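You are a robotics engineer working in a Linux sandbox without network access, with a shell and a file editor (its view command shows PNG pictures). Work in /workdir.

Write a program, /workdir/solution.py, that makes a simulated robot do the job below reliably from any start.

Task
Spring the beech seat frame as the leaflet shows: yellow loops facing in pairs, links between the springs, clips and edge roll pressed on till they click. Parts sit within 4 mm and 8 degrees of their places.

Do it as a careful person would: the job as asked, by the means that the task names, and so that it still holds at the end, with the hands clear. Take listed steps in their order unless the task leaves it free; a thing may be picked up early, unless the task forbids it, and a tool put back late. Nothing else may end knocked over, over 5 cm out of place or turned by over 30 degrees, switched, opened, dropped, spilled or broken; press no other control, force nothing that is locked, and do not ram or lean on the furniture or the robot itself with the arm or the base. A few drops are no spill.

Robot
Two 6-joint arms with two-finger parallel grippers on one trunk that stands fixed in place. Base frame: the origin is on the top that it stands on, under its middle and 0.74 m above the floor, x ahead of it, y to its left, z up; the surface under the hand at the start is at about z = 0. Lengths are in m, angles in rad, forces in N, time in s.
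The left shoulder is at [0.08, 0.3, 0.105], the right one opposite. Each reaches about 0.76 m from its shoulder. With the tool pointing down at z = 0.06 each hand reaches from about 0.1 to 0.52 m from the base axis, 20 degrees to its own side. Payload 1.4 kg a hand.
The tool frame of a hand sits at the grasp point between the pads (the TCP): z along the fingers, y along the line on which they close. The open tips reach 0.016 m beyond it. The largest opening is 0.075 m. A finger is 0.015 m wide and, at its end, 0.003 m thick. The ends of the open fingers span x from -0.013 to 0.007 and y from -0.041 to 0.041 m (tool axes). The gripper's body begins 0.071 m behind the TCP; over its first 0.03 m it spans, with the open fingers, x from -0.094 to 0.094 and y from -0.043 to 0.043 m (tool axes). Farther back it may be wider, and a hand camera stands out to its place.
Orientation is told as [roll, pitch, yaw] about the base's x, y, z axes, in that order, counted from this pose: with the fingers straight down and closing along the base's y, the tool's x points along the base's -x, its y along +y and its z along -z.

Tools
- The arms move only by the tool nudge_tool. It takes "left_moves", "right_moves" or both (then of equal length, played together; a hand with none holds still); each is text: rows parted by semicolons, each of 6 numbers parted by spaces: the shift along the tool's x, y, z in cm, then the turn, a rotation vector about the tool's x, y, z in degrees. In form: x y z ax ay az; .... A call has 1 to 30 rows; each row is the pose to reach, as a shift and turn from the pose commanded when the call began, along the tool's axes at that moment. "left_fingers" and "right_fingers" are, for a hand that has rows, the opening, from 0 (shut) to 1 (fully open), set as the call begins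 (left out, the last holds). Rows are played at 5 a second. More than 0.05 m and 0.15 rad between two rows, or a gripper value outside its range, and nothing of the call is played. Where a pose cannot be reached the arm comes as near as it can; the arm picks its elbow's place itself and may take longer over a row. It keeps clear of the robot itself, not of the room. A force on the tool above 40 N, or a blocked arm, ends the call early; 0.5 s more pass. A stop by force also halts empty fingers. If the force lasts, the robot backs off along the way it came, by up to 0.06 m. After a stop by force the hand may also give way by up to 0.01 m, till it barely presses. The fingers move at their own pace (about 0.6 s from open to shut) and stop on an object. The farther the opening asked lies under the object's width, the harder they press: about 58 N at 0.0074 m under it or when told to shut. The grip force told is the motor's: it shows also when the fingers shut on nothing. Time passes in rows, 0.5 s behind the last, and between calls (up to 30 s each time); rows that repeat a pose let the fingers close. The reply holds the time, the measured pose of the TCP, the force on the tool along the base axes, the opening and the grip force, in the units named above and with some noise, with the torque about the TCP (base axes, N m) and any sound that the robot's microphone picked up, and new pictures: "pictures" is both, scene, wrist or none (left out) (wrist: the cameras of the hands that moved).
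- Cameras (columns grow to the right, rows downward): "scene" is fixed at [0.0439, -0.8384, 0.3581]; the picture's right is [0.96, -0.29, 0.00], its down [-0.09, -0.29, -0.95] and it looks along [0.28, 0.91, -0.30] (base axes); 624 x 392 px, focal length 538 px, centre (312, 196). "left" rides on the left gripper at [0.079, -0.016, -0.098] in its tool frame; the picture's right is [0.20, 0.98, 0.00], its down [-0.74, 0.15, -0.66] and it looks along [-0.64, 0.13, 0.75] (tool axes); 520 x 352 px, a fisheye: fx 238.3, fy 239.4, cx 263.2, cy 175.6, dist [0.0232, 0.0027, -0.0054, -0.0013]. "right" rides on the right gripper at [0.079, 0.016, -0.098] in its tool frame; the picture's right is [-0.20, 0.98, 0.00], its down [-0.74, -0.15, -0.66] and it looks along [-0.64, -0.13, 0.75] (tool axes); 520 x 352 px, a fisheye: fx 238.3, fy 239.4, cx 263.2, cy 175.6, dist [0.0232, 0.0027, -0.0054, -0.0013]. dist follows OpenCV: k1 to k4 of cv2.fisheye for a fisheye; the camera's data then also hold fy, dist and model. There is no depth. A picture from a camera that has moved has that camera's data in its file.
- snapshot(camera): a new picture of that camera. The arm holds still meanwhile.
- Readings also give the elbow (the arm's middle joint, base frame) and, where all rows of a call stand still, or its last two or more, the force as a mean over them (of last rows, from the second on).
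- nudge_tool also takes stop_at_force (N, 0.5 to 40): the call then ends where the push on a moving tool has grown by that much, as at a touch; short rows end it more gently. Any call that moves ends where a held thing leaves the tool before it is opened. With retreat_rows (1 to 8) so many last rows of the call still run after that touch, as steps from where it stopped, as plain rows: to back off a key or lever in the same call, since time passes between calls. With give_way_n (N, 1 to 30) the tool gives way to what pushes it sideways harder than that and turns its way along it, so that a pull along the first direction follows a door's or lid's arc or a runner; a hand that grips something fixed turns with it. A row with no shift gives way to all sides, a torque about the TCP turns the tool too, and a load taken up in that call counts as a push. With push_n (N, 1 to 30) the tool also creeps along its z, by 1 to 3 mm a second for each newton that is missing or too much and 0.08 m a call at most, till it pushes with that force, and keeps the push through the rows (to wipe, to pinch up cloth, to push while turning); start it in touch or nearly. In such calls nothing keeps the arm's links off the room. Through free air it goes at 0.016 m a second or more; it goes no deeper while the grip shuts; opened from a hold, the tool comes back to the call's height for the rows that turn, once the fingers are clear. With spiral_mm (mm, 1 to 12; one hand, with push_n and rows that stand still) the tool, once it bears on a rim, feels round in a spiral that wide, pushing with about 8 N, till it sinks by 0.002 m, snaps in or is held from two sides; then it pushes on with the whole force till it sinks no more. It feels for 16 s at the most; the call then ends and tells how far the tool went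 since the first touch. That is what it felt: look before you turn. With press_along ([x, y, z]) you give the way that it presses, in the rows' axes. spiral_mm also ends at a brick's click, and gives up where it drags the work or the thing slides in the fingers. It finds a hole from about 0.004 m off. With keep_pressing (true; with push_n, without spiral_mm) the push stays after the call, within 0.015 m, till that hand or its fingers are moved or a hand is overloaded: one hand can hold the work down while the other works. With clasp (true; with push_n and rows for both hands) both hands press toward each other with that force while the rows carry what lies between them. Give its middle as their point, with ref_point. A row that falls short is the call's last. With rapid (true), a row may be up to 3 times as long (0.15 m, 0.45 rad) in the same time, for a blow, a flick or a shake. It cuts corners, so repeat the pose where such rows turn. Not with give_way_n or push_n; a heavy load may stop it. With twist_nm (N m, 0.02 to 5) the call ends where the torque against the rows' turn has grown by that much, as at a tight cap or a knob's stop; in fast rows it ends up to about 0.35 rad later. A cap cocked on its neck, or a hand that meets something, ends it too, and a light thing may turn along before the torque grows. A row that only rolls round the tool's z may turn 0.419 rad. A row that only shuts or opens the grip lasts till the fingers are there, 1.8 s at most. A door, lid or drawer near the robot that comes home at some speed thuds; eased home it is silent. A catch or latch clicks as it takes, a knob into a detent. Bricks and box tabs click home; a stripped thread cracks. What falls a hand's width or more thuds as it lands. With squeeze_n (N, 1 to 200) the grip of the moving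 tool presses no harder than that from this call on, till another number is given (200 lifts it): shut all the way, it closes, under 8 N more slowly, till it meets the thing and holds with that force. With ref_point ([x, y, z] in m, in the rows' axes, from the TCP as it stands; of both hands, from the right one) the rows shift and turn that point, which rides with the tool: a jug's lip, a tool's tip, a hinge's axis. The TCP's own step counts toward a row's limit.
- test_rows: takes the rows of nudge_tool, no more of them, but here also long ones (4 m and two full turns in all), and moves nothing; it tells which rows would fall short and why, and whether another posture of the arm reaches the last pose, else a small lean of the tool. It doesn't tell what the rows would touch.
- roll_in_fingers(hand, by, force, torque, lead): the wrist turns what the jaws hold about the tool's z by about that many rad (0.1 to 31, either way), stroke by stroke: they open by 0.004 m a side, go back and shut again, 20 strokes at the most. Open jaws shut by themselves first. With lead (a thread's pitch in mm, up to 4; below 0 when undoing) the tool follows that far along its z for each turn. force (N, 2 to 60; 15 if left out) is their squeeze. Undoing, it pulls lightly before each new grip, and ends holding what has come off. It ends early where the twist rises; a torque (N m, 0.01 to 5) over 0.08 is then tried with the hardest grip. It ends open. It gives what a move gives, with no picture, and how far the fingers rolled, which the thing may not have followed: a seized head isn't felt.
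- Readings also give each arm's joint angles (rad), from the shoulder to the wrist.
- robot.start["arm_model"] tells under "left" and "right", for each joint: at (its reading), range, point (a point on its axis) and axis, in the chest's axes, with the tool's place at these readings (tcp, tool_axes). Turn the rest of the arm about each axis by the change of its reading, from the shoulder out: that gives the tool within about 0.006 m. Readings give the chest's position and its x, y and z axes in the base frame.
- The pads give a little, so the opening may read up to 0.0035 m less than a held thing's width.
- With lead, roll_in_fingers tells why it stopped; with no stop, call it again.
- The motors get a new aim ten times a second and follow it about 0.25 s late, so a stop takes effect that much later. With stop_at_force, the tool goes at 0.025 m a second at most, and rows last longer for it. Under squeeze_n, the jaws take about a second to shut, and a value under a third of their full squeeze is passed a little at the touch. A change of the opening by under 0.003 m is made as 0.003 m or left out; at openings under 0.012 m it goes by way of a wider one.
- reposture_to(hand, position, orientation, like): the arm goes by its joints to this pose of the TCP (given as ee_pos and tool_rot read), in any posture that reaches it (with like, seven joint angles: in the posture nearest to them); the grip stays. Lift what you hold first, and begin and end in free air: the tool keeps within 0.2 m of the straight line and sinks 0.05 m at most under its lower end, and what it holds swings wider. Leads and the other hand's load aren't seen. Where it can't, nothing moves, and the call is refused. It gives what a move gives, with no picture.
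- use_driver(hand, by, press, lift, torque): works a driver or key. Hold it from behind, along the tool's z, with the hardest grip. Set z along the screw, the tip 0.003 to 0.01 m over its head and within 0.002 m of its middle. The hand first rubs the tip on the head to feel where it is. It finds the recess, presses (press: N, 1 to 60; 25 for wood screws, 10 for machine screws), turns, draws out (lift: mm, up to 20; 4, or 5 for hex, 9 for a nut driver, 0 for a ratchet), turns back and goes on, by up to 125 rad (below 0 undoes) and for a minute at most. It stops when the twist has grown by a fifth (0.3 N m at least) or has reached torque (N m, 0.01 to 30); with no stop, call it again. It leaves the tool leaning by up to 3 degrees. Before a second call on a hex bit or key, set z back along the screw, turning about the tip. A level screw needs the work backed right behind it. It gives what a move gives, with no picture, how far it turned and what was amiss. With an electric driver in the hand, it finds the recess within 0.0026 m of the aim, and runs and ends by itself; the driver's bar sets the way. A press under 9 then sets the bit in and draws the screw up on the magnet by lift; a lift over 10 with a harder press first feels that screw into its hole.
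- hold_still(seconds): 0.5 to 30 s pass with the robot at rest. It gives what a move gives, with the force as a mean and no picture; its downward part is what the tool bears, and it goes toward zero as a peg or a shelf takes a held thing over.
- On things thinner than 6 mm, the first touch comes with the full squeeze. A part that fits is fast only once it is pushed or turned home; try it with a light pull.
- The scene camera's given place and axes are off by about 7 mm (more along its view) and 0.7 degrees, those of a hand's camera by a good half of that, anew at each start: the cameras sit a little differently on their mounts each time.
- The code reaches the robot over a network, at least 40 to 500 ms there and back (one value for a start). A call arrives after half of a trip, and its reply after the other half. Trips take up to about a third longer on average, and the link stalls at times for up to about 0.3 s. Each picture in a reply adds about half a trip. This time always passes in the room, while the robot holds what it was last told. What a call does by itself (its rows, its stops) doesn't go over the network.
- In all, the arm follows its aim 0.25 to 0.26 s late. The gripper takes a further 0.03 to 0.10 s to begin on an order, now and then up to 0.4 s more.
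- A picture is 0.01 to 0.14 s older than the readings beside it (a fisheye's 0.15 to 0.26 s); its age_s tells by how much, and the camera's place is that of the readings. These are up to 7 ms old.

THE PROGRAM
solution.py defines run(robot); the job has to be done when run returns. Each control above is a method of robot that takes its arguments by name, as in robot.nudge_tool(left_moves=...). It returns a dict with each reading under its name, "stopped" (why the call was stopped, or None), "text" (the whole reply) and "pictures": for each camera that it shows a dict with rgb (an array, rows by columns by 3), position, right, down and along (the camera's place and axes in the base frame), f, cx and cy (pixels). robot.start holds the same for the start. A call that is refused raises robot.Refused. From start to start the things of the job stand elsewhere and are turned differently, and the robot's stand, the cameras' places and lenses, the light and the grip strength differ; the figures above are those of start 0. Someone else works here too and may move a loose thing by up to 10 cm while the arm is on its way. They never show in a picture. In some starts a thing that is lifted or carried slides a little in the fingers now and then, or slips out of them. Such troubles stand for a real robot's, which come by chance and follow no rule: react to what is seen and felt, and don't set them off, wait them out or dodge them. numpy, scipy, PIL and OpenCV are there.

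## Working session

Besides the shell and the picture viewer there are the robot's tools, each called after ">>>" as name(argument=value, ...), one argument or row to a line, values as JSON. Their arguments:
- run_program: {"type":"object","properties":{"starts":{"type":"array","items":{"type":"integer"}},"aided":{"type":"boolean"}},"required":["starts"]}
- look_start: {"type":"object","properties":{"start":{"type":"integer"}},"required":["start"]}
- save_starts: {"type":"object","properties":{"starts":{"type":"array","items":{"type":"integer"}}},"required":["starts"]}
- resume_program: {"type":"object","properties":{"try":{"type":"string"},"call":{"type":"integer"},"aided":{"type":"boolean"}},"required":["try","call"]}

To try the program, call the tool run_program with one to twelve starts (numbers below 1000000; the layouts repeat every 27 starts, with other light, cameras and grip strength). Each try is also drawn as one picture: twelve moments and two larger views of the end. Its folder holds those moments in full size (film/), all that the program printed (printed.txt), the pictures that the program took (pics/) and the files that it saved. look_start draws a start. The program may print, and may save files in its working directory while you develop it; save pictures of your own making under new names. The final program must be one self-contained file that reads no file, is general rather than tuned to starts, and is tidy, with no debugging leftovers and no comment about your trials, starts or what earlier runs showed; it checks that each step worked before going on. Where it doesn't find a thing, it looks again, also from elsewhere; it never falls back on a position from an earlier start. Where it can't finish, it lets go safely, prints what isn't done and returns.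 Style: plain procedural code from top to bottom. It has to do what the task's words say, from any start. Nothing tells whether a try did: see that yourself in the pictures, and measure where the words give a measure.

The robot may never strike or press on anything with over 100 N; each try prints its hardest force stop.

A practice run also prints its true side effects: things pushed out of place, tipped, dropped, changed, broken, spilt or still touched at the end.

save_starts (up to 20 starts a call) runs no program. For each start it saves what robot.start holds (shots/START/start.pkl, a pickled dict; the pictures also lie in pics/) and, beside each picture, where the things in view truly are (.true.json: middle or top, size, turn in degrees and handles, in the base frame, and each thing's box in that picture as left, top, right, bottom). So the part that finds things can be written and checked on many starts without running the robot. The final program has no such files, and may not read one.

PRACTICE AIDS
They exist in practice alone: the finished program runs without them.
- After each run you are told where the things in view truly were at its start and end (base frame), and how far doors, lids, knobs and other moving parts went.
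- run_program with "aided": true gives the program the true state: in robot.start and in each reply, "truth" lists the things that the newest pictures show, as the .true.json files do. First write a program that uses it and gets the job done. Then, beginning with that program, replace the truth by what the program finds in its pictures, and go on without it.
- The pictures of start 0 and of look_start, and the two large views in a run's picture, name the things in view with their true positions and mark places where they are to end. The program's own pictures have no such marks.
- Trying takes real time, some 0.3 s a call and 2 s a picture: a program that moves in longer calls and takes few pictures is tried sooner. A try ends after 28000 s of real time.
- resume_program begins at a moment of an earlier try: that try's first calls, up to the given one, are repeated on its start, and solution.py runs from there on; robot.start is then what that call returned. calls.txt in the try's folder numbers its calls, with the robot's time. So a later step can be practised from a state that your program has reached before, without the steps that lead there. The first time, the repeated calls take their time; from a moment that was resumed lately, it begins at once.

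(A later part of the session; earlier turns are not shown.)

```bash
cd /workdir && cat src/a_geom.py src/b_shapes.py
```

```text
import cv2
import numpy as np
from scipy.optimize import linear_sum_assignment
from scipy.spatial.transform import Rotation

# ---------------------------------------------------------------- poses

SIDES = ('left', 'right')
UP = np.array([0.0, 0.0, 1.0])


def shift(x=0.0, y=0.0, z=0.0):
    pose = np.eye(4)
    pose[:3, 3] = x, y, z
    return pose


def turn(axis, angle):
    """Rotation about axis 0, 1 or 2."""
    pose = np.eye(4)
    i, j = (axis + 1) % 3, (axis + 2) % 3
    pose[i, i] = pose[j, j] = np.cos(angle)
    pose[j, i] = np.sin(angle)
    pose[i, j] = -pose[j, i]
    return pose


def flat(x, y, yaw, z=0.0):
    return shift(x, y, z) @ turn(2, yaw)


def inv(pose):
    out = np.eye(4)
    out[:3, :3] = pose[:3, :3].T
    out[:3, 3] = -pose[:3, :3].T @ pose[:3, 3]
    return out


def from_vector(v):
    """Pose from a shift and a rotation vector."""
    pose = shift(*v[:3])
    pose[:3, :3] = cv2.Rodrigues(np.array(v[3:], float))[0]
    return pose


def to_vector(pose):
    return np.r_[pose[:3, 3], Rotation.from_matrix(pose[:3, :3]).as_rotvec()]


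def apply(pose, points):
    return points @ pose[:3, :3].T + pose[:3, 3]


def yaw_of(pose):
    return np.arctan2(pose[1, 0], pose[0, 0])


def wrap(angle, period=2 * np.pi):
    return (angle + period / 2) % period - period / 2


def length(v):
    return np.linalg.norm(v, axis=-1)


def unit(v):
    return v / np.maximum(length(v), 1e-12)[..., None]


# ---------------------------------------------------------------- arm kinematics

MIRROR = {'left': -1, 'right': 1}
BASE = {'left': np.array([0.06, 0.3, 0.105]), 'right': np.array([0.06, -0.3, 0.105])}
JOINT_LOW = np.array([-2.583, -1.536, 0.035, -1.536, 0.035, -2.059])
JOINT_HIGH = np.array([3.019, 2.059, 3.054, 1.536, 3.107, 2.059])
UPPER_ARM, FOREARM, ELBOW_BEND = 0.264, np.hypot(0.245, 0.06), np.arctan2(0.06, 0.245)
WRIST_TO_TCP = np.array([0.044, 0.0, 0.166])
TOOL_DOWN = np.diag([-1.0, 1.0, -1.0, 1.0])


def chain(side, q):
    """Point and axis of each joint, and the pose of the TCP."""
    m = MIRROR[side]
    steps = ((BASE[side], 2, m, q[0]), ((0.02, 0, 0), 1, 1, q[1]), ((0, 0, UPPER_ARM), 1, 1, q[2]),
             ((-0.06, 0, 0.245), 1, 1, q[3]), ((0, 0, 0.074), 0, m, q[4] - np.pi / 2), ((0, 0, 0), 2, m, q[5]))
    pose, points, axes = np.eye(4), [], []
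    for offset, axis, sign, angle in steps:
        pose = pose @ shift(*offset) @ turn(axis, sign * angle)
        points.append(pose[:3, 3])
        axes.append(sign * pose[:3, axis])
    return np.array(points), np.array(axes), pose @ shift(*WRIST_TO_TCP)


def forward(side, q):
    return chain(side, q)[2]


def jacobian(side, q):
    points, axes, tcp = chain(side, q)
    return np.c_[np.cross(axes, tcp[:3, 3] - points), axes].T


def inverse(side, tcp):
    """Joint angles for one TCP pose or a stack of them; the elbow comes out straight where the arm is too short."""
    m = MIRROR[side]
    x, y, z = np.moveaxis(tcp[..., :3, 3] - tcp[..., :3, :3] @ WRIST_TO_TCP - BASE[side], -1, 0)
    heading = np.arctan2(y, x)
    cos, sin = np.cos(heading)[..., None], np.sin(heading)[..., None]
    radial, across = cos * tcp[..., 0, :3] + sin * tcp[..., 1, :3], cos * tcp[..., 1, :3] - sin * tcp[..., 0, :3]
    pitch = np.arctan2(radial[..., 2], tcp[..., 2, 2]) % (2 * np.pi)
    out, up = np.hypot(x, y) - 0.02 - 0.074 * np.sin(pitch), z - 0.074 * np.cos(pitch)
    bend = np.arccos(np.clip((out ** 2 + up ** 2 - UPPER_ARM ** 2 - FOREARM ** 2) / (2 * UPPER_ARM * FOREARM), -1, 1))
    shoulder = np.arctan2(out, up) - np.arctan2(FOREARM * np.sin(bend), UPPER_ARM + FOREARM * np.cos(bend))
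    elbow = bend + ELBOW_BEND
    return np.stack([m * heading, shoulder, elbow, pitch - shoulder - elbow,
                     np.pi / 2 - m * np.arcsin(np.clip(across[..., 2], -1, 1)),
                     m * np.arctan2(across[..., 0], across[..., 1])], axis=-1)


def margin(q):
    """How far postures are from the joint stops and from the stretched elbow (rad)."""
    return np.minimum(np.minimum(q - JOINT_LOW, JOINT_HIGH - q).min(-1), q[..., 2] - ELBOW_BEND - 0.2)


# ---------------------------------------------------------------- shapes (m)

WIRE = 0.002
FRAME_TOP, POCKET_FLOOR, BOARD_TOP = 0.032, 0.0275, 0.020
POCKETS = (-0.093, -0.031, 0.031, 0.093)
SPRING_END, PEG_X, PEG_Y = 0.11025, 0.110, -0.146


def box(x0, x1, y0, y1, z0, z1):
    return np.array([(x, y, z) for x in (x0, x1) for y in (y0, y1) for z in (z0, z1)])


def ring(x, y, z, radius):
    angles = np.arange(20) * np.pi / 10
    return np.c_[x + radius * np.cos(angles), y + radius * np.sin(angles), np.full(20, z)]


def rounded_box(x, y, z0, z1, radius):
    ball = np.concatenate([ring(0, 0, radius * np.sin(a), radius * np.cos(a))[::2] for a in np.linspace(-1.5, 1.5, 7)])
    core = box(radius - x, x - radius, radius - y, y - radius, z0 + radius, z1 - radius)
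    return (core[:, None] + ball).reshape(-1, 3)


def border(x, y, z, count=24, middle=0.0):
    """Points round a rectangle of half sizes x and y."""
    corners = np.array([(-x, -y), (x, -y), (x, y), (-x, y), (-x, -y)]) + (0, middle)
    arc = np.r_[0, np.cumsum(length(np.diff(corners, axis=0)))]
    stops = (np.arange(count) + 0.5) * arc[-1] / count
    return np.c_[np.interp(stops, arc, corners[:, 0]), np.interp(stops, arc, corners[:, 1]), np.full(count, z)]


# A shape is made of convex 'pieces' or of a bent 'line', and may bear 'details' of other colours. Its 'marks' tell which colour shows where,
# 'key' is the point by whose colour it is first noticed, and 'period' the turn after which it looks the same.
# 'grips' lists the hand's level pose on it, the width held and a penalty; 'tips' is how low the fingers reach on it.

def frame_shape():
    """Origin on the table in the middle of the opening, x along the pocket rails, the pegs at -y."""
    pieces = [box(s * 0.132, s * 0.160, -0.160, 0.140, 0, FRAME_TOP) for s in (-1, 1)]
    lands = np.r_[-0.16, np.add.outer(POCKETS, (-0.0235, 0.0235)).ravel(), 0.16].reshape(-1, 2)
    holes = []
    for s, outer in ((-1, 0.160), (1, 0.140)):
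        pieces += [box(-0.16, 0.16, s * 0.09, s * outer, 0, POCKET_FLOOR),
                   box(-0.16, 0.16, s * 0.1138, s * outer, 0, FRAME_TOP)]
        pieces += [box(x0, x1, s * 0.09, s * 0.115, 0.02, FRAME_TOP) for x0, x1 in lands]
        holes += [(ring(x, s * (SPRING_END + y), z, 0.0032), 'hole')
                  for x in POCKETS for y, z in ((-0.01, POCKET_FLOOR), (0.01, FRAME_TOP))]
    pieces += [np.r_[ring(x, PEG_Y, FRAME_TOP, 0.004), ring(x, PEG_Y, 0.043, 0.004)] for x in (-PEG_X, PEG_X)]
    marks = dict(wood=np.r_[border(0.152, 0.142, FRAME_TOP, 32, -0.01), border(0.14, 0.098, 0.03, 32)],
                 table=np.r_[border(0.18, 0.17, 0.016, 32, -0.01), border(0.112, 0.07, 0.016)])
    return dict(name='frame', colour='wood', pieces=pieces, details=holes, marks=marks, period=2 * np.pi,
                key=('wood', (0, 0, FRAME_TOP)), area=0.006, scatter=0.07)


def board_shape():
    """The board that holds the clips: origin on the table under its middle, y along it."""
    marks = dict(wood=np.r_[border(0.05, 0.084, BOARD_TOP), border(0.002, 0.08, BOARD_TOP, 8)],
                 table=border(0.069, 0.104, 0.01))
    return dict(name='board', colour='wood', pieces=[box(-0.055, 0.055, -0.09, 0.09, 0, BOARD_TOP)], marks=marks,
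                period=np.pi, key=('wood', (0, 0, BOARD_TOP)), area=0.003, scatter=0.03)


def spring_shape():
    """Origin under its middle, y along it, the yellow loop at +x."""
    pitch, radius, arm = 0.0245, 0.01225, 0.0076
    angles = np.linspace(-np.pi / 2, np.pi / 2, 14)
    line = [(-0.018, -SPRING_END)]
    for loop in range(-4, 5):
        side = 1 - 2 * (loop % 2)
        line += [(side * (arm + radius * np.cos(a)), loop * pitch + radius * np.sin(a)) for a in angles]
    line = np.array(line + [(-0.018, SPRING_END)])
    arc = np.r_[0, np.cumsum(length(np.diff(line, axis=0)))]
    x, y = (np.interp(np.linspace(0, arc[-1], 200), arc, column) for column in line.T)
    line = np.c_[x, y, np.interp(np.abs(y), (0.041, 0.049, 0.0735, 0.086), (0.0186, 0.0168, 0.0059, WIRE))]
    marks = dict(wire=line[::3], yellow=line[96:104], table=line[::11] * (-1, 1, 1) * (0.4, 1, 1))
    return dict(name='spring', colour='wire', line=line, marks=marks, period=2 * np.pi,
                key=('yellow', (0.016, 0, 0.0186)), area=0.00003, scatter=0.002,
                count=4, grips=[(shift(0, y), 0.0285, 40 * abs(y)) for y in (0, -pitch, pitch)], tips=0.010, entry=0.0045, clicks=False)


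def clip_shape():
    """Origin in the middle of its body's underside, x along it."""
    pins = [np.r_[ring(x, 0, 0.001, 0.0027), ring(x, 0, -0.011, 0.0027), ring(x, 0, -0.014, 0.0012)] for x in (-0.01, 0.01)]
    return dict(name='clip', colour='white', pieces=[rounded_box(0.016, 0.008, 0, 0.012, 0.0018)] + pins, period=np.pi,
                count=8, grips=[(shift(), 0.016, 0), (turn(2, np.pi / 2), 0.032, 0.3)], tips=0.003, entry=0.014, clicks=True)


def link_shape():
    """Origin under its middle, x along it."""
    feet = [np.r_[ring(x, 0, 0.01, 0.008), ring(x, 0, 0.003, 0.008), ring(x, 0, 0, 0.006)] for x in (-0.0226, 0.0226)]
    marks = dict(red=border(0.028, 0.005, 0.017, 16), table=border(0.042, 0.02, 0.01))
    return dict(name='link', colour='red', pieces=[rounded_box(0.032, 0.009, 0.0088, 0.019, 0.002)] + feet, marks=marks,
                period=np.pi, key=('red', (0, 0, 0.015)), area=0.0004, scatter=0.008,
                count=4, grips=[(shift(), 0.018, 0), (turn(2, np.pi / 2), 0.064, 0.8)], tips=0.0105, entry=0.0088, clicks=False)


def roll_shape():
    """Origin in the middle of its underside, x along it."""
    arc = np.linspace(0, np.pi, 13)
    profile = [(-0.0124, 0), (0.0124, 0), *zip(0.0124 * np.cos(arc), 0.016 + 0.009 * np.sin(arc))]
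    marks = dict(blue=np.r_[border(0.148, 0.006, 0.015), [(-0.15, 0, 0.015), (0.15, 0, 0.015)] * 3],
                 table=np.r_[border(0.17, 0.027, 0.012), [(-0.168, 0, 0.012), (0.168, 0, 0.012)] * 3])
    return dict(name='edge roll', colour='blue', pieces=[np.array([(x, y, z) for x in (-0.155, 0.155) for y, z in profile])],
                marks=marks, period=np.pi, key=('blue', (0, 0, 0.015)), area=0.0015, scatter=0.04,
                count=1, grips=[(shift(x), 0.025, 80 * abs(x)) for x in (0, -0.035, 0.035, -0.07, 0.07, -0.11, 0.11)], tips=0.005, entry=0.012, clicks=True)


FINGER = 1e-3 * np.array([(15.8, 6.3, 0.2, 2.8, -3.6, 0.1), (4.6, 6.3, 0.2, 4.7, -14.2, 0.1), (-9.5, 6.3, 0.8, 7.2, -26.8, 0.7),
                          (-53.2, 6.3, 3.6, 25.2, -58.7, 2.8), (-64.0, 6.3, 4.5, 25.5, -63.0, 4.5)])
GRIPPER_BODY = dict(pieces=[box(-0.07, 0.007, -0.075, 0.075, -0.095, -0.0635)])


def finger_shape(width, sections=FINGER):
    """Both fingers in the tool's axes, from their three-cornered sections."""
    slices = [[np.array([(x, side * (width / 2 + y), z) for x, y in ((front, inner), (front, outer), (back, heel))])
               for z, front, inner, outer, back, heel in sections] for side in (-1, 1)]
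    return dict(colour='dark', pieces=[np.r_[a, b] for finger in slices for a, b in zip(finger, finger[1:])])


FRAME, BOARD, SPRING = frame_shape(), board_shape(), spring_shape()
CLIP, LINK, ROLL = clip_shape(), link_shape(), roll_shape()

SLOTS = [shift(x, y, BOARD_TOP) for x in (-0.028, 0.028) for y in (-0.069, -0.023, 0.023, 0.069)]

# The leaflet's steps: which kind of part goes to which poses on the frame.
STEPS = [(SPRING, [flat(x, 0, 0, POCKET_FLOOR) for x in POCKETS[::2]]),
         (SPRING, [flat(x, 0, np.pi, POCKET_FLOOR) for x in POCKETS[1::2]]),
         (CLIP, [flat(x, y, np.pi / 2, FRAME_TOP) for x in POCKETS for y in (-SPRING_END, SPRING_END)]),
         (LINK, [shift(x, 0, 0.0393) for x in (-0.062, 0.062)]),
         (LINK, [shift(0, y, 0.0393) for y in (-0.0245, 0.0245)]),
         (ROLL, [shift(0, PEG_Y, FRAME_TOP)])]
```

```bash
cd /workdir && cat src/c_sight.py src/d_calib.py
```

```text
# ---------------------------------------------------------------- pictures

def ramp(value, low, high):
    return np.clip((value - low) / (high - low), 0, 1)


def colour_classes(rgb):
    """How much each pixel is of each material, judged against the green of the table."""
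    logs = np.log(cv2.GaussianBlur(rgb, (0, 0), 0.7) + 4)
    hue = np.dstack([logs[..., 0] - logs[..., 1], logs[..., 2] - logs[..., 1], logs[..., 1]])
    green = np.array([-0.19, -0.17, 4.7])
    for spread in (0.13, 0.08, 0.06):
        alike = (length(hue[..., :2] - green[:2]) < spread) & (hue[..., 2] > 3.6)
        if alike.sum() > 500:
            green = np.median(hue[alike], axis=0)
    red, blue, light = np.moveaxis(hue - green, -1, 0).astype(np.float32)
    lit = ramp(light, -1.5, -1.1)
    warm = ramp(red - blue, 0.15, 0.4)
    table = ramp(np.hypot(red, blue), 0.2, 0.08) * lit
    lemon = -blue - 1.2 * red
    yellow = ramp(lemon, -0.2, 0.0) * ramp(red, 0.05, 0.2) * ramp(light + 2.5 * np.maximum(lemon, 0), -0.3, 0.0)
    scarlet = ramp(red + 0.5 * blue, 0.45, 0.75)
    sky = ramp(blue - red, 0.03, 0.18) * ramp(blue, 0.08, 0.2) * lit
    steel = cv2.GaussianBlur(np.where(yellow > 0.5, 0.3, np.maximum(blue, -0.2) - 0.16 * light), (0, 0), 0.8)
    streak = cv2.morphologyEx(steel, cv2.MORPH_TOPHAT, cv2.getStructuringElement(cv2.MORPH_ELLIPSE, (15, 15)))
    return dict(table=table, yellow=yellow, red=scarlet, blue=sky, dark=ramp(light, -0.05, -0.5),
                wood=warm * (1 - scarlet) * (1 - yellow) * lit,
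                white=(1 - warm) * (1 - table) * (1 - sky) * ramp(light, -0.6, -0.2),
                wire=ramp(streak, 0.02, 0.08) * ramp(light - 2 * yellow, 0.3, 0), streak=cv2.GaussianBlur(streak, (0, 0), 1),
                hole=ramp(light, 0.2, -0.5))


def camera_pose(picture):
    pose = shift(*picture['position'])
    u, _, vt = np.linalg.svd(np.array([picture['right'], picture['down'], picture['along']]).T)
    pose[:3, :3] = u @ vt
    return pose


def make_view(picture, camera):
    rgb = picture['rgb'].astype(np.float32)
    return dict(camera=camera, rgb=rgb, colours=colour_classes(rgb), dist=np.array(picture['dist']),
                focal=np.array([picture['f'], picture['fy']]), centre=np.array([picture['cx'], picture['cy']]))


def project(view, points):
    local = (points - view['camera'][:3, 3]) @ view['camera'][:3, :3]
    radius = np.maximum(np.hypot(local[..., 0], local[..., 1]), 1e-9)
    angle = np.arctan2(radius, local[..., 2])
    square = np.minimum(angle, 1.25) ** 2
    bent = angle * (1 + square * np.polyval(view['dist'][::-1], square))
    return local[..., :2] * (bent / radius)[..., None] * view['focal'] + view['centre']


def sample(image, pixels):
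    pixels = pixels.astype(np.float32)
    return cv2.remap(image, pixels[..., 0], pixels[..., 1], cv2.INTER_LINEAR)


# ---------------------------------------------------------------- outlines

def rim(view, corners, spacing=2.5):
    """Points along the silhouette of a convex piece, and their tangents."""
    rays = unit(corners - view['camera'][:3, 3])
    ahead = unit(rays.mean(0))
    across = unit(np.cross(view['camera'][:3, 1], ahead))
    plane = np.c_[rays @ across, rays @ np.cross(ahead, across)] / np.maximum(rays @ ahead, 0.01)[:, None]
    order = cv2.convexHull(plane.astype(np.float32), returnPoints=False)[:, 0]
    order = np.r_[order, order[0]]
    arc = np.r_[0, np.cumsum(length(np.diff(rays[order], axis=0)))]
    count = max(8, int(arc[-1] * view['focal'][0] / spacing))
    stops = (np.arange(count) + 0.5) * arc[-1] / count
    leg = np.searchsorted(arc, stops) - 1
    tangents = corners[order[leg + 1]] - corners[order[leg]]
    share = (stops - arc[leg]) / (arc[leg + 1] - arc[leg])
    return corners[order[leg]] + tangents * share[:, None], unit(tangents)


def paint(mask, view, shape, pose):
    """Mark the pixels that a shape covers."""
    for corners in shape.get('pieces', ()):
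        loop = project(view, rim(view, apply(pose, corners), 2.0)[0])
        cv2.fillPoly(mask, [np.round(loop * 16).astype(np.int32)], 1, shift=4)
    if 'line' in shape:
        line = apply(pose, shape['line'])
        thick = int(2 * WIRE * view['focal'][0] / length(line - view['camera'][:3, 3]).min() + 1)
        cv2.polylines(mask, [np.round(project(view, line) * 16).astype(np.int32)], False, 1, min(thick, 30), shift=4)
    return mask


def blank(view):
    return np.zeros(view['rgb'].shape[:2], np.uint8)


def blind_spot(view, tool, width):
    """Pixels outside the lens's circle or taken up by the hand."""
    rows, columns = np.indices(view['rgb'].shape[:2])
    mask = (np.hypot(columns - view['centre'][0], rows - view['centre'][1]) > 1.07 * view['focal'][0]).astype(np.uint8)
    return paint(paint(mask, view, GRIPPER_BODY, tool), view, finger_shape(width), tool)


def clear_pixels(view, covers=()):
    """Where neither the lens's rim, the hand, nor one of the given things is in the way."""
    mask = view['blind'].copy()
    for shape, pose in covers:
        paint(mask, view, shape, pose)
    return 1 - cv2.dilate(mask, np.ones((5, 5), np.uint8))


def edge_model(view, shape, pose, clear, with_details):
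    """Visible edge points of a shape: place, pixel, outward normal and material."""
    groups = []
    if 'line' in shape:
        line = apply(pose, shape['line'])
        groups.append(((line, unit(np.gradient(line, axis=0))), 'streak'))
    groups += [(rim(view, apply(pose, corners)), shape['colour']) for corners in shape.get('pieces', ())]
    if with_details:
        groups += [(rim(view, apply(pose, corners), 1.8), colour) for corners, colour in shape.get('details', ())]
    points = np.concatenate([edge[0] for edge, _ in groups])
    tangents = np.concatenate([edge[1] for edge, _ in groups])
    colours = np.concatenate([[colour] * len(edge[0]) for edge, colour in groups])
    pixels = project(view, points)
    along = unit(project(view, points + 1e-5 * tangents) - pixels)
    normals = np.c_[along[:, 1], -along[:, 0]]
    keep = sample(clear.astype(np.float32), pixels[None])[0] > 0.9
    if len(shape.get('pieces', ())) > 1:
        own = paint(blank(view), view, shape, pose).astype(np.float32)
        keep &= (sample(own, (pixels + 1.7 * normals)[None])[0] < 0.3) | (colours != shape['colour'])
    return points[keep], pixels[keep], normals[keep], colours[keep]


def find_edges(view, pixels, normals, colours, reach, clear):
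    """Offset along each normal to where the material ends, or to the middle of a wire, and how plain that is."""
    steps = np.arange(-reach - 2, reach + 2.1, 0.5)
    probes = pixels[:, None] + normals[:, None] * steps[:, None]
    profile = sample(view['rgb'], probes)
    material = np.zeros(probes.shape[:2], np.float32)
    for colour in set(colours):
        material[colours == colour] = sample(view['colours'][colour], probes[colours == colour])
    slope = length(profile[:, 5:-3] - profile[:, 3:-5])
    drop = np.clip(material[:, :-8] - material[:, 8:], 0, 1)
    wire = colours == 'streak'
    slope[wire], drop[wire] = 200 * material[wire, 4:-4], ramp(material[wire, 4:-4], 0.03, 0.12)
    drop *= sample(clear.astype(np.float32), probes)[:, 4:-4]
    steps = steps[4:-4]
    peaks = (slope[:, 1:-1] >= slope[:, :-2]) & (slope[:, 1:-1] >= slope[:, 2:])
    plain = (np.minimum(slope / 15, 1) * drop)[:, 1:-1] * peaks
    best = np.argmax(plain * np.sqrt(slope[:, 1:-1]) / (1 + (steps[1:-1] / reach) ** 2), axis=1)
    rows = np.arange(len(best))
    before, at, after = (slope[rows, best + k] for k in range(3))
    offset = steps[best + 1] + 0.25 * np.clip((after - before) / np.maximum(2 * at - before - after, 1e-3), -1, 1)
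    return offset, ramp(plain[rows, best], 0.12, 0.4)


def fit(views, shape, guess, spread, covers=(), reaches=(9, 6, 4, 3, 2, 2), about=None):
    """Refine a pose on the shape's edges.

    spread holds the guess's uncertainty (three shifts, three turns) in the axes of the pose 'about'.
    Returns the pose, the share of the expected edges that were seen, their number, and the covariance in those axes.
    """
    about = guess if about is None else about
    local, spread = inv(about) @ guess, np.array(spread)
    clears = [clear_pixels(view, covers) for view in views]
    nudges = [from_vector(1e-5 * row) for row in np.eye(6)]
    change = np.zeros(6)
    for reach in reaches:
        base = about @ from_vector(change)
        slopes, offsets, weights = [], [], []
        for view, clear in zip(views, clears):
            points, pixels, normals, colours = edge_model(view, shape, base @ local, clear, reach <= 4)
            if len(points) < 3:
                continue
            offset, weight = find_edges(view, pixels, normals, colours, reach, clear)
            moved = np.array([project(view, apply(base @ nudge @ inv(base), points)) for nudge in nudges])
            slopes.append(np.einsum('knd,nd->nk', moved - pixels, normals) / 1e-5 * spread)
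            offsets.append(offset)
            weights.append(weight)
        if not slopes:
            return dict(pose=guess, share=0.0, seen=0, covariance=np.diag(spread ** 2))
        slopes, offsets, weights = (np.concatenate(x) for x in (slopes, offsets, weights))
        step = np.zeros(6)
        for scale in np.geomspace(reach / 1.5, reach / 5, 4):
            weight = weights / (1 + ((offsets - slopes @ step) / scale) ** 2) / max(1.0, reach / 3) ** 2
            information = slopes.T * weight @ slopes + np.eye(6)
            step = np.linalg.solve(information, slopes.T * weight @ offsets - change / spread)
        change = to_vector(from_vector(change) @ from_vector(step * spread))
    seen = np.sum((np.abs(offsets - slopes @ step) < 1.0) & (weights > 0.3))
    return dict(pose=about @ from_vector(change) @ local, share=seen / len(offsets), seen=seen,
                covariance=np.linalg.inv(information) * np.outer(spread, spread))


# ---------------------------------------------------------------- searching

CELL, MAP_CORNER = 0.003, np.array([-0.1, -0.81])
MAP_POINTS = MAP_CORNER + CELL * np.stack(np.meshgrid(np.arange(300), np.arange(540)), axis=-1)
RANDOM = np.random.default_rng(0)


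def evidence(view, colour):
    """1 where a colour shows, -1 where another does, 0 where the picture tells nothing."""
    return (2 * view['colours'][colour] - 1) * (1 - view['blind']).astype(np.float32)


def overhead(view, colour, height):
    """The evidence for a colour on a level plane, as a map."""
    return sample(evidence(view, colour), project(view, np.dstack([MAP_POINTS, np.full(MAP_POINTS.shape[:2], height)])))


def spots(view, shape):
    """Middles of the patches that have a shape's key colour."""
    colour, key = shape['key']
    _, _, stats, middles = cv2.connectedComponentsWithStats((overhead(view, colour, key[2]) > 0).astype(np.uint8))
    return MAP_CORNER + CELL * middles[1:][stats[1:, cv2.CC_STAT_AREA] * CELL ** 2 > shape['area']]


def best_match(view, shape, spot):
    """The level pose near a spot that agrees best with a shape's marks, and its score up to 1."""
    images = {colour: cv2.GaussianBlur(evidence(view, colour), (0, 0), 0.7) for colour in shape['marks']}
    key, scatter = np.array(shape['key'][1]) * (1, 1, 0), np.array([shape['scatter'], shape['scatter'], 0.2])
    tries = np.c_[spot + scatter[:2] * RANDOM.normal(size=(1500, 2)), RANDOM.uniform(-np.pi, np.pi, 1500)]
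    for shrink in (0.5, 0.25, 0.12, 0.06, 0.03):
        heading, scores = np.exp(1j * tries[:, 2:]), 0
        for colour, marks in shape['marks'].items():
            places = (marks - key)[:, :2] @ (1, 1j) * heading + tries[:, :1] + 1j * tries[:, 1:2]
            points = np.dstack([places.real, places.imag, np.broadcast_to(marks[:, 2], places.shape)])
            scores = scores + sample(images[colour], project(view, points)).mean(1) / len(images)
        best = tries[np.argsort(-scores)[:25]]
        tries = np.r_[best, np.repeat(best, 20, axis=0) + shrink * scatter * RANDOM.normal(size=(500, 3))]
    return flat(*best[0]) @ shift(*-key), scores.max()


# ---------------------------------------------------------------- where the hands truly are

# One Kalman filter holds, for each arm, six joint offsets and the errors of its base and its tool,
# and then the frame's x, y and yaw.
ARM_ERRORS = {'left': slice(0, 18), 'right': slice(18, 36)}
ARM_SPREAD = [0.04] * 6 + [0.012] * 3 + [0.02] * 3 + [0.001] * 3 + [0.005] * 3
BELIEF = dict(mean=np.zeros(39), covariance=np.diag(np.square(ARM_SPREAD * 2 + [1.0] * 3)))
ARMS = {side: dict(sag=np.zeros(6)) for side in SIDES}


def arm_errors(side, mean):
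    errors = mean[ARM_ERRORS[side]]
    return errors[:6], shift(*BASE[side]) @ from_vector(errors[6:12]) @ shift(*-BASE[side]), from_vector(errors[12:])


def true_tool(side, q, mean=None):
    """Pose of the TCP at these joint readings."""
    offsets, base, tool = arm_errors(side, BELIEF['mean'] if mean is None else mean)
    return base @ forward(side, q + offsets) @ tool


def joints_for(side, tools):
    """Joint readings at which the TCP truly has these poses."""
    offsets, base, tool = arm_errors(side, BELIEF['mean'])
    return inverse(side, inv(base) @ tools @ inv(tool)) - offsets


def frame_pose():
    return flat(*BELIEF['mean'][-3:])


def doubt_frame(metres, radians):
    BELIEF['covariance'][-3:, -3:] += np.diag(np.square([metres, metres, radians]))


def doubt_arm(side):
    BELIEF['covariance'][ARM_ERRORS[side], ARM_ERRORS[side]] += np.diag(np.square(ARM_SPREAD)) * 0.01


def aim(view):
    """Give a view its camera's pose by the present belief."""
    view['tool'] = true_tool(view['side'], view['q'])
    view['camera'] = view['tool'] @ ARMS[view['side']]['mount']
    return view


def learn(view, found):
    """Update the belief from a fit of the frame about the camera; False where it doesn't agree."""
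    side, seen = view['side'], inv(view['camera']) @ found['pose']
    noise = found['covariance'] + np.diag(np.square([0.0005] * 3 + [0.002] * 3))
    prior, covariance = BELIEF['mean'], BELIEF['covariance']
    mean = prior
    for _ in range(3):
        misses = np.array([to_vector(seen @ inv(flat(*m[-3:])) @ true_tool(side, view['q'], m) @ ARMS[side]['mount'])
                           for m in np.r_[[mean], mean + 1e-5 * np.eye(39)]])
        slopes = (misses[1:] - misses[0]).T / 1e-5
        surprise, weights = slopes @ (mean - prior) - misses[0], np.linalg.inv(slopes @ covariance @ slopes.T + noise)
        gain = covariance @ slopes.T @ weights
        mean = prior + gain @ surprise
    log('learn', side, 'chi %.1f' % (surprise @ weights @ surprise), 'share %.2f' % found['share'], found['seen'])  # dev
    if surprise @ weights @ surprise > 45:
        return False
    BELIEF.update(mean=mean, covariance=covariance - gain @ slopes @ covariance)
    return True
```

```bash
cd /workdir && cat src/e_plan.py src/f_move.py
```

```text
# ---------------------------------------------------------------- choosing arm and grasp

HOVER, NEVER = 0.035, 100.0
HAND = np.r_[border(0.096, 0.045, -0.068), border(0.104, 0.045, -0.1), border(0.04, 0.077, -0.06) - (0.032, 0, 0)]


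def opening_for(width):
    return min(width + 0.014, 0.075)


def finger_points(width):
    """Points on the outer edges of both fingers."""
    levels = np.array([0.0158, 0.012, 0.006, 0, -0.01, -0.025, -0.04])
    front, _, outer, back, heel = (np.interp(-levels, -FINGER[:, 0], column) for column in FINGER.T[1:])
    return np.concatenate([np.c_[x, side * (width / 2 + y), levels] for side in (-1, 1) for x, y in ((front, outer), (back, heel))])


def grasps_of(shape):
    """The ways to hold a part: the tool's pose on it, the width held, and a penalty."""
    grasps, own = [], relief([(shape, shift(0.4))])
    for place, width, penalty in shape['grips']:
        for half in (0, np.pi):
            for lean in np.radians(np.arange(-40, 46, 5)):
                tool = place @ turn(2, half) @ turn(1, -lean) @ TOOL_DOWN @ shift(0.001, 0, -0.009)
                tool[2, 3] += shape['tips'] - apply(tool, finger_points(width))[:, 2].min()
                if clearance(own, shift(0.4) @ tool, HAND) > -0.005:
                    grasps.append(dict(tool=tool, width=width, penalty=penalty + (lean / 0.6) ** 2))
    return grasps


def to_cells(points):
    return (points[..., :2] - MAP_CORNER) / CELL


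def solids(shape):
    return shape['pieces'] if 'pieces' in shape else [shape['line'][k:k + 5] + WIRE * UP for k in range(0, 196, 4)]


def footprint(shape, spare):
    """Points that cover the underside of a shape and a little more."""
    corners = np.concatenate(solids(shape))
    return np.concatenate([border(*(np.abs(corners[:, :2]).max(0) + spare) * scale, corners[:, 2].min(), 60) for scale in (1, 0.6, 0.2)])


def relief(things):
    """Height map of these things and of the robot's columns and mast."""
    heights = np.zeros(MAP_POINTS.shape[:2], np.float32)
    pieces = [apply(pose, corners) for shape, pose in things for corners in solids(shape)]
    pieces += [ring(*BASE[side][:2], *size) for side in SIDES for size in ((0.17, 0.062), (0.6, 0.045))] + [ring(0, 0, 0.6, 0.06)]
    for corners in sorted(pieces, key=lambda corners: corners[:, 2].max()):
        cv2.fillConvexPoly(heights, cv2.convexHull(np.round(to_cells(corners)).astype(np.int32)), corners[:, 2].max())
    return cv2.dilate(heights, np.ones((3, 3), np.uint8))


def height_under(heights, points):
    cells = np.clip(np.round(to_cells(points)).astype(int), 0, np.array(heights.shape[::-1]) - 1)
    return heights[cells[..., 1], cells[..., 0]]


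def clearance(heights, poses, points):
    """For each pose, the least height of its points over a map."""
    points = points @ poses[..., :3, :3].swapaxes(-1, -2) + poses[..., None, :3, 3]
    return (points[..., 2] - height_under(heights, points)).min(-1)


def effort(poses, grasps, heights):
    """How awkward each grasp is at each of a part's poses, as an array by arm, pose and grasp."""
    costs = np.zeros((2, len(poses), len(grasps)))
    for k, grasp in enumerate(grasps):
        tools = np.array(poses) @ grasp['tool']
        hand = np.r_[HAND, finger_points(opening_for(grasp['width']))]
        room = clearance(heights, tools, hand)
        costs[:, :, k] = (grasp['penalty'] + NEVER * (room < 0.001) + ramp(clearance(heights, tools, HAND), 0.012, 0)
                          + 3 * ramp(clearance(WORLD['unknown'], tools, hand), 0, -0.03))
        for arm, side in enumerate(SIDES):
            spare = np.minimum(margin(joints_for(side, tools)), margin(joints_for(side, shift(z=HOVER) @ tools)) + 0.03)
            costs[arm, :, k] += NEVER * (spare < 0.07) + ramp(spare, 0.3, 0.07)
    return costs


def alike(shape, pose):
    """The poses in which a part looks the same."""
    return [pose @ turn(2, yaw) for yaw in np.arange(0, 6, shape['period'])]


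def free_places(shape, heights):
    """Poses on the bare table where a part could be set down."""
    poses = np.array([flat(*place) for place in RANDOM.uniform((0.1, -0.7, -np.pi), (0.55, 0.7, np.pi), (4000, 3))])
    return poses[clearance(np.maximum(heights, WORLD['unknown']), poses, footprint(shape, 0.02) * (1, 1, 0)) >= 0][:400]


# ---------------------------------------------------------------- moving

SESSION = {}
SHAKE = np.array([5, 13, -10, 8, 8, 7]) * 1e-3  # how far friction holds each joint behind its aim
FADE = (2, 1.7, 1.4, 1.2, 1, 0.8, 0.6, 0)
STIFFNESS = np.array([80, 80, 80, 10, 10, 10])
CARRY = 0.125


def read_pose(reply, side):
    pose = shift(*reply[side + '_ee_pos'])
    pose[:3, :3] = Rotation.from_euler('xyz', reply[side + '_tool_rot']).as_matrix()
    return pose @ TOOL_DOWN


def note(reply):
    SESSION['reply'] = reply
    SESSION['heard'] += str(reply.get('heard', ''))
    for side, arm in ARMS.items():
        arm.update(q=inverse(side, read_pose(reply, side)), width=reply[side + '_grip_width'])
    return reply


def tool_now(side):
    return true_tool(side, ARMS[side]['q'])


def anchor(side):
    """Order the present posture outright, so that the arm's aim is known again."""
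    pose = forward(side, ARMS[side]['q']) @ TOOL_DOWN
    try:
        reply = SESSION['robot'].reposture_to(hand=side, position=list(pose[:3, 3]), like=SESSION['reply'][side + '_joint angles'],
                                              orientation=list(Rotation.from_matrix(pose[:3, :3]).as_euler('xyz')))
    except SESSION['robot'].Refused:
        return
    ARMS[side].update(command=ARMS[side]['q'], adrift=False)
    note(reply)


def rows_needed(poses, step):
    steps = np.array([to_vector(inv(a) @ b) for a, b in zip(poses, poses[1:])])
    return max(1, int(np.ceil(len(steps) * max(length(steps[:, :3]).max(), length(steps[:, 3:]).max() / 3) / step)))


def play(side, commands, opening=None, **options):
    """Send joint aims as rows; False where the robot cut the move short."""
    arm, rows = ARMS[side], []
    for before, after in zip([arm['command'], *commands], commands):
        count = rows_needed([forward(side, q) for q in np.linspace(before, after, 3)], 0.047)
        rows += list(np.linspace(before, after, count + 1)[1:])
    if opening is not None:
        options[side + '_fingers'] = opening / 0.075
    for part in np.array_split(rows, (len(rows) + 29) // 30):
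        start = inv(forward(side, arm['command']))
        moves = [to_vector(start @ forward(side, q)) * np.repeat([100, 180 / np.pi], 3) for q in part]
        options[side + '_moves'] = '; '.join(' '.join(f'{number:.4f}' for number in move) for move in moves)
        reply = note(SESSION['robot'].nudge_tool(**options))
        arm['command'] = part[-1]
        if reply['stopped'] or 'out of reach' in reply['text']:
            arm.update(command=arm['q'], adrift=True)
            return False
    return True


def follow(side, path, shaken, fade=FADE, **options):
    """Run through postures. The aims of the last ones swing to and fro, and then ever less, which frees the joints of their friction."""
    sizes = np.r_[np.zeros(len(path) - shaken), np.full(shaken, 2), fade]
    swings = np.outer(sizes * (-1.0) ** np.arange(len(sizes), 0, -1), SHAKE)
    aims = np.array([*path, *[path[-1]] * len(fade)]) - ARMS[side]['sag'] + swings
    return play(side, np.clip(aims, JOINT_LOW, JOINT_HIGH), **options)


def line(side, start, goal, step):
    """Postures along a straight line."""
    change, count = to_vector(inv(start) @ goal), rows_needed([start, goal], step)
    return list(joints_for(side, np.array([start @ from_vector(change * (k + 1) / count) for k in range(count)])))


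def slide(side, *goals, step=0.004, **options):
    """Move the tool exactly along straight lines."""
    path = [q for start, goal in zip([tool_now(side), *goals], goals) for q in line(side, start, goal, step)]
    return follow(side, path, len(path), **options)


def lift(side, height=HOVER):
    return slide(side, shift(z=height) @ tool_now(side), step=0.007, fade=(0,))


def learn_sag(side, goal):
    """Take part of the miss at a pose in free air for the arm's sag."""
    ARMS[side]['sag'] = np.clip(ARMS[side]['sag'] + 0.35 * (ARMS[side]['q'] - joints_for(side, goal)), -0.008, 0.008)


def to_polar(side, pose):
    """Heading, radius and height about the arm's base, then the tool's roll, pitch and yaw from that heading."""
    x, y = pose[:2, 3] - BASE[side][:2]
    roll, pitch, yaw = Rotation.from_matrix((pose @ TOOL_DOWN)[:3, :3]).as_euler('xyz')
    return np.array([np.arctan2(y, x), np.hypot(x, y), pose[2, 3], roll, pitch, wrap(yaw - np.arctan2(y, x))])


def from_polar(side, polar):
    heading, radius, height, roll, pitch, yaw = polar
    return flat(*BASE[side][:2], heading) @ flat(radius, 0, yaw, height) @ turn(1, pitch) @ turn(0, roll) @ TOOL_DOWN


def posture_near(side, polar):
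    """Joint readings for a polar pose, drawn in where the arm is too short."""
    for less in np.arange(0, 0.3, 0.005):
        q = joints_for(side, from_polar(side, polar - less * np.eye(6)[1]))
        if q[2] > ELBOW_BEND + 0.22:
            break
    return np.clip(q, JOINT_LOW + 0.03, JOINT_HIGH - 0.03)


def swing(side, ends, height, radii):
    """Postures between two polar poses, leg by leg: rise, draw in, swing round, reach out and come down."""
    high = [np.r_[end[:2], max(end[2], height), end[3:]] for end in ends]
    drawn = [np.r_[end[0], np.clip(end[1], *radii), end[2:]] for end in high]
    corners = [ends[0], high[0], *(drawn if length((ends[0] - ends[1])[[0, 5]]) > 0.15 else ()), high[1], ends[1]]
    legs = []
    for before, after in zip(corners, corners[1:]):
        count = rows_needed([from_polar(side, polar) for polar in np.linspace(before, after, 5)], 0.04 if legs else 0.025)
        legs.append([posture_near(side, polar) for polar in np.linspace(before, after, count + 1)[1:]])
    return legs


def clearest_swing(side, goal):
    """The plainest way to a pose on which the hand and its load keep clear of everything."""
    held = next((part for part in PARTS if part['rest'] == side), None)
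    heights = np.maximum(heights_without(held), WORLD['unknown'])
    points = np.r_[HAND, finger_points(0.05), apply(held['pose'], footprint(held['shape'], 0.012)) if held else HAND]
    ends, ways = [to_polar(side, tool_now(side)), to_polar(side, goal)], []
    for height in (CARRY, CARRY + 0.06, CARRY + 0.13):
        for radii in ((0.22, 0.33), (0.4, 0.46), (0.18, 0.2)):
            legs = swing(side, ends, height, radii)
            room = clearance(heights, np.array([true_tool(side, q) for leg in legs[1:-1] for q in leg]), points)
            ways.append((ramp(room, 0.025, -0.03).sum() + 0.2 * len(ways), legs))
            if room.min() > 0.025:
                log('swing', len(ways)) if len(ways) > 1 else None  # dev
                return legs
    log('swing tight', np.round([way[0] for way in ways], 1))  # dev
    return min(ways, key=lambda way: way[0])[1]


def travel(side, goal, exact=False, **options):
    """Go to a pose over the top of everything; False where the robot cut the move short."""
    legs = clearest_swing(side, goal)
    if ARMS[side]['adrift']:
        if not follow(side, legs.pop(0), 0, (0,)):
            return False
        anchor(side)
    return follow(side, [q for leg in legs for q in leg], 0, FADE if exact else (0,), **options)


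def set_fingers(side, opening):
    return play(side, [ARMS[side]['command']] * 5, opening)


def park(side):
    if to_polar(side, tool_now(side))[0] * MIRROR[side] > -0.8:
        travel(side, from_polar(side, (-MIRROR[side], 0.25, 0.16, 0, 0, 0)))


def take_turn(side):
    """Get the other arm out of this one's way."""
    park(SIDES[1 - SIDES.index(side)])


def pushing(side, q, point):
    """How far the joints' aims must lead for the hand to push down on a point with one newton."""
    wrench = np.r_[-UP, np.cross(point - true_tool(side, q)[:3, 3], -UP)]
    return jacobian(side, q).T @ wrench / STIFFNESS


def look(side):
    picture, arm = SESSION['robot'].snapshot(camera=side)['pictures'][side], ARMS[side]
    arm['q'] = inverse(side, camera_pose(picture) @ inv(arm['nominal']))
    view = aim(dict(make_view(picture, None), side=side, q=arm['q']))
    view['blind'] = blind_spot(view, view['tool'], arm['width'])
    return view
```

```bash
cd /workdir && cat src/g_world.py
```

```text
# ---------------------------------------------------------------- finding things

# A part has a shape and a pose on what it rests on: the table, the board, the frame, or the 'left' or 'right' hand.
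PARTS = []
WORLD = dict(board=None, unknown=np.zeros(MAP_POINTS.shape[:2]))
CLIP_BODY = dict(CLIP, pieces=CLIP['pieces'][:1])
WIDE, NARROW = (12, 9, 6, 4, 3, 2, 2), (5, 3, 2, 2)
LYING = (0.005, 0.005, 0.002, 0.006, 0.006, 0.06)


def base_pose(rest):
    return tool_now(rest) if rest in SIDES else frame_pose() if rest == 'frame' else WORLD['board'] if rest == 'board' else np.eye(4)


def where(part):
    return base_pose(part['rest']) @ part['pose']


def parts_of(shape):
    return [part for part in PARTS if part['shape'] is shape]


def forget(part):
    PARTS[:] = [other for other in PARTS if other is not part]


def things(but=None):
    """Shapes and poses of the parts."""
    return [(part['shape'], where(part)) for part in PARTS if part is not but]


def heights_without(part):
    fixtures = [(FRAME, frame_pose())] + [(BOARD, WORLD['board'])] * (WORLD['board'] is not None)
    return relief(fixtures + things(part))


def level(pose):
    return flat(*pose[:2, 3], yaw_of(pose))


def apart(a, b):
    return length(a[:2, 3] - b[:2, 3])


def find_mount(side, picture):
    """Where the camera sits on the hand, from the open fingers in its picture."""
    nominal = inv(read_pose(SESSION['reply'], side)) @ camera_pose(picture)
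    view = make_view(picture, nominal)
    view['blind'] = blank(view)
    view['blind'][245:] = 1
    found = fit([view], finger_shape(ARMS[side]['width']), np.eye(4), [0.004] * 6, reaches=(16, *WIDE), about=nominal)
    log('mount', side, round(found['share'], 2), to_vector(found['pose']) * 1e3)  # dev
    ARMS[side].update(nominal=nominal, mount=inv(found['pose']) @ nominal)


def fit_frame(view, guess, reaches=WIDE):
    return fit([view], FRAME, guess, [0.012] * 3 + [0.04] * 3, things(), reaches, about=view['camera'])


def worth(found):
    return found['seen'] * found['share'] ** 2


def hunt_frame(view):
    """Fits of the frame wherever this view shows something like it, either way round."""
    matches = [best_match(view, FRAME, spot) for spot in spots(view, FRAME)]
    return [fit_frame(view, pose @ flip) for pose, score in matches if score > 0.15 for flip in (np.eye(4), flat(0, -0.02, np.pi))]


def sight_frame(view):
    """The frame's pose as this view shows it, or None. The arm's errors are learnt from it as well."""
    found = max((fit_frame(aim(view), frame_pose(), reaches) for reaches in (NARROW, WIDE)), key=worth)
    if found['share'] < 0.8:
        others = [other for other in hunt_frame(view) if abs(wrap(yaw_of(other['pose']) - BELIEF['mean'][-1])) < 1.0]
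        found = max([found] + others, key=worth)
    if found['share'] < 0.63 or found['seen'] < 40:
        log('no frame', round(found['share'], 2), found['seen'])  # dev
        return None
    if not learn(view, found):
        if found['seen'] < 120 or found['share'] < 0.7:
            return None
        doubt_frame(0.05, 0.2)
        if not learn(view, found):
            doubt_arm(view['side'])
            if not learn(view, found):
                return None
    return fit([aim(view)], FRAME, frame_pose(), [0.0007] * 3 + [0.003] * 3, things(), NARROW, about=view['camera'])['pose']


def sightings(view, shape):
    """Fits of all things of a shape that lie on the table in this view."""
    finds = []
    for spot in spots(view, shape):
        pose, score = best_match(view, shape, spot)
        if score > 0.45:
            finds.append(dict(fit([view], shape, pose, LYING, reaches=NARROW), score=score))
    return [found for found in finds if found['share'] > 0.55]


def nearest_alike(shape, pose, former):
    return min(alike(shape, pose), key=lambda pose: abs(yaw_of(inv(former) @ pose)))


def add_parts(views, shape):
    """Note those parts of a shape in these views that aren't known yet; True once all are."""
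    for found in sorted([found for view in views for found in sightings(view, shape)], key=lambda found: -found['score'] * found['share']):
        known = parts_of(shape)
        if len(known) < shape['count'] and all(apart(found['pose'], where(part)) > 0.022 for part in known):
            log('  found', shape['name'], to_vector(found['pose'])[[0, 1, 5]].round(3), round(found['score'], 2), round(found['share'], 2))  # dev
            PARTS.append(dict(shape=shape, pose=level(found['pose']), rest='table'))
    return len(parts_of(shape)) == shape['count']


def place_board(views):
    """Note where these views show the board with the clips; False where they don't."""
    finds = [found for view in views for found in sightings(view, BOARD) if apart(found['pose'], frame_pose()) > 0.18]
    if finds:
        pose = level(max(finds, key=lambda found: found['score'] * found['share'])['pose'])
        log('  found board', to_vector(pose)[[0, 1, 5]].round(3))  # dev
        if WORLD['board'] is None:
            PARTS.extend(dict(shape=CLIP, pose=slot, rest='board') for slot in SLOTS)
        WORLD['board'] = nearest_alike(BOARD, pose, pose if WORLD['board'] is None else WORLD['board'])
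    return bool(finds)


def vantage(side, point, roll):
    """A tool pose from which the camera has a point well in view."""
    yaw = np.arctan2(*(point - BASE[side][:2])[::-1]) + roll
    polar = to_polar(side, flat(*point, yaw, CARRY) @ shift(-0.09) @ TOOL_DOWN)
    return from_polar(side, np.r_[polar[0], np.clip(polar[1], 0.2, 0.4), polar[2:5], np.clip(polar[5], -1.8, 1.8)])


def look_around(pose):
    """Views of a place from two sides, then of the rest of the table, nearest places first."""
    grid = [flat(x, y, 0) for x in (0.25, 0.5) for y in np.linspace(-0.6, 0.6, 7)]
    for k, place in enumerate([pose, pose @ turn(2, np.pi / 2)] + sorted(grid, key=lambda place: apart(place, pose))):
        side = SIDES[int(place[1, 3] < 0)]
        heading = np.arctan2(*(place[:2, 3] - BASE[side][:2])[::-1])
        take_turn(side)
        travel(side, vantage(side, place[:2, 3], wrap(yaw_of(place) + np.pi / 2 - heading, np.pi) if k < 2 else 0), True)
        yield look(side)


def search(shape, near):
    """Look for the frame, the board or missing parts until they are found; False where they aren't."""
    log('SEARCH', shape['name'], near[:2, 3])  # dev
    for view in look_around(near):
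        if sight_frame(view) is not None if shape is FRAME else place_board([view]) if shape is BOARD else add_parts([view], shape):
            return True
    return False


def survey():
    """Views of the whole table from high up, taken by the two hands in turn."""
    tour = [(55, -90), (0, -90), (-45, -90), (-40, 0), (30, 0)]
    views = []
    for k in range(len(tour)):
        for side, first in zip(SIDES, (0, 2)):
            heading, roll = -MIRROR[side] * np.radians(tour[(first + k) % len(tour)])
            radius, height, lean = (0.25, 0.43, 0.38) if roll else (0.17, 0.37, 0)
            wrist = flat(*BASE[side][:2], heading) @ shift(radius, 0, height) @ turn(1, -0.38) @ turn(2, roll) @ turn(1, lean)
            travel(side, wrist @ TOOL_DOWN @ shift(*WRIST_TO_TCP), opening=0.075)
            views.append(look(side))
    return views


def calibrate(views):
    """Find the frame and learn both arms' errors from it; the views gain some close ones. False where there is no frame."""
    finds, more = [found for view in views for found in hunt_frame(view)], look_around(shift(0.35))
    while not any(found['share'] > 0.7 and found['seen'] > 150 for found in finds):
        view = next(more, None)
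        if view is None:
            return False
        views.append(view)
        finds = hunt_frame(view)
    pose = max(finds, key=worth)['pose']
    BELIEF['mean'][-3:] = *pose[:2, 3], yaw_of(pose)
    for view in views:
        sight_frame(view)
    for side in SIDES:
        take_turn(side)
        for roll in (-1.3, 0, 1.3):
            travel(side, vantage(side, frame_pose()[:2, 3], roll))
            views.append(look(side))
            sight_frame(views[-1])
    return True


def take_stock(views):
    """Note the parts that the views show, and what else rises from the table."""
    views = [aim(view) for view in views]
    for shape in (SPRING, LINK, ROLL):
        add_parts(views, shape)
    place_board(views)
    bare = np.max([overhead(view, 'table', 0) for view in views], axis=0) > 0
    known = cv2.dilate(heights_without(None), np.ones((15, 15), np.uint8)) > 0
    WORLD['unknown'] = np.clip(1.7 * CELL * (cv2.distanceTransform((~(bare | known)).astype(np.uint8), cv2.DIST_L2, 3) - 2), 0, 0.26)
```

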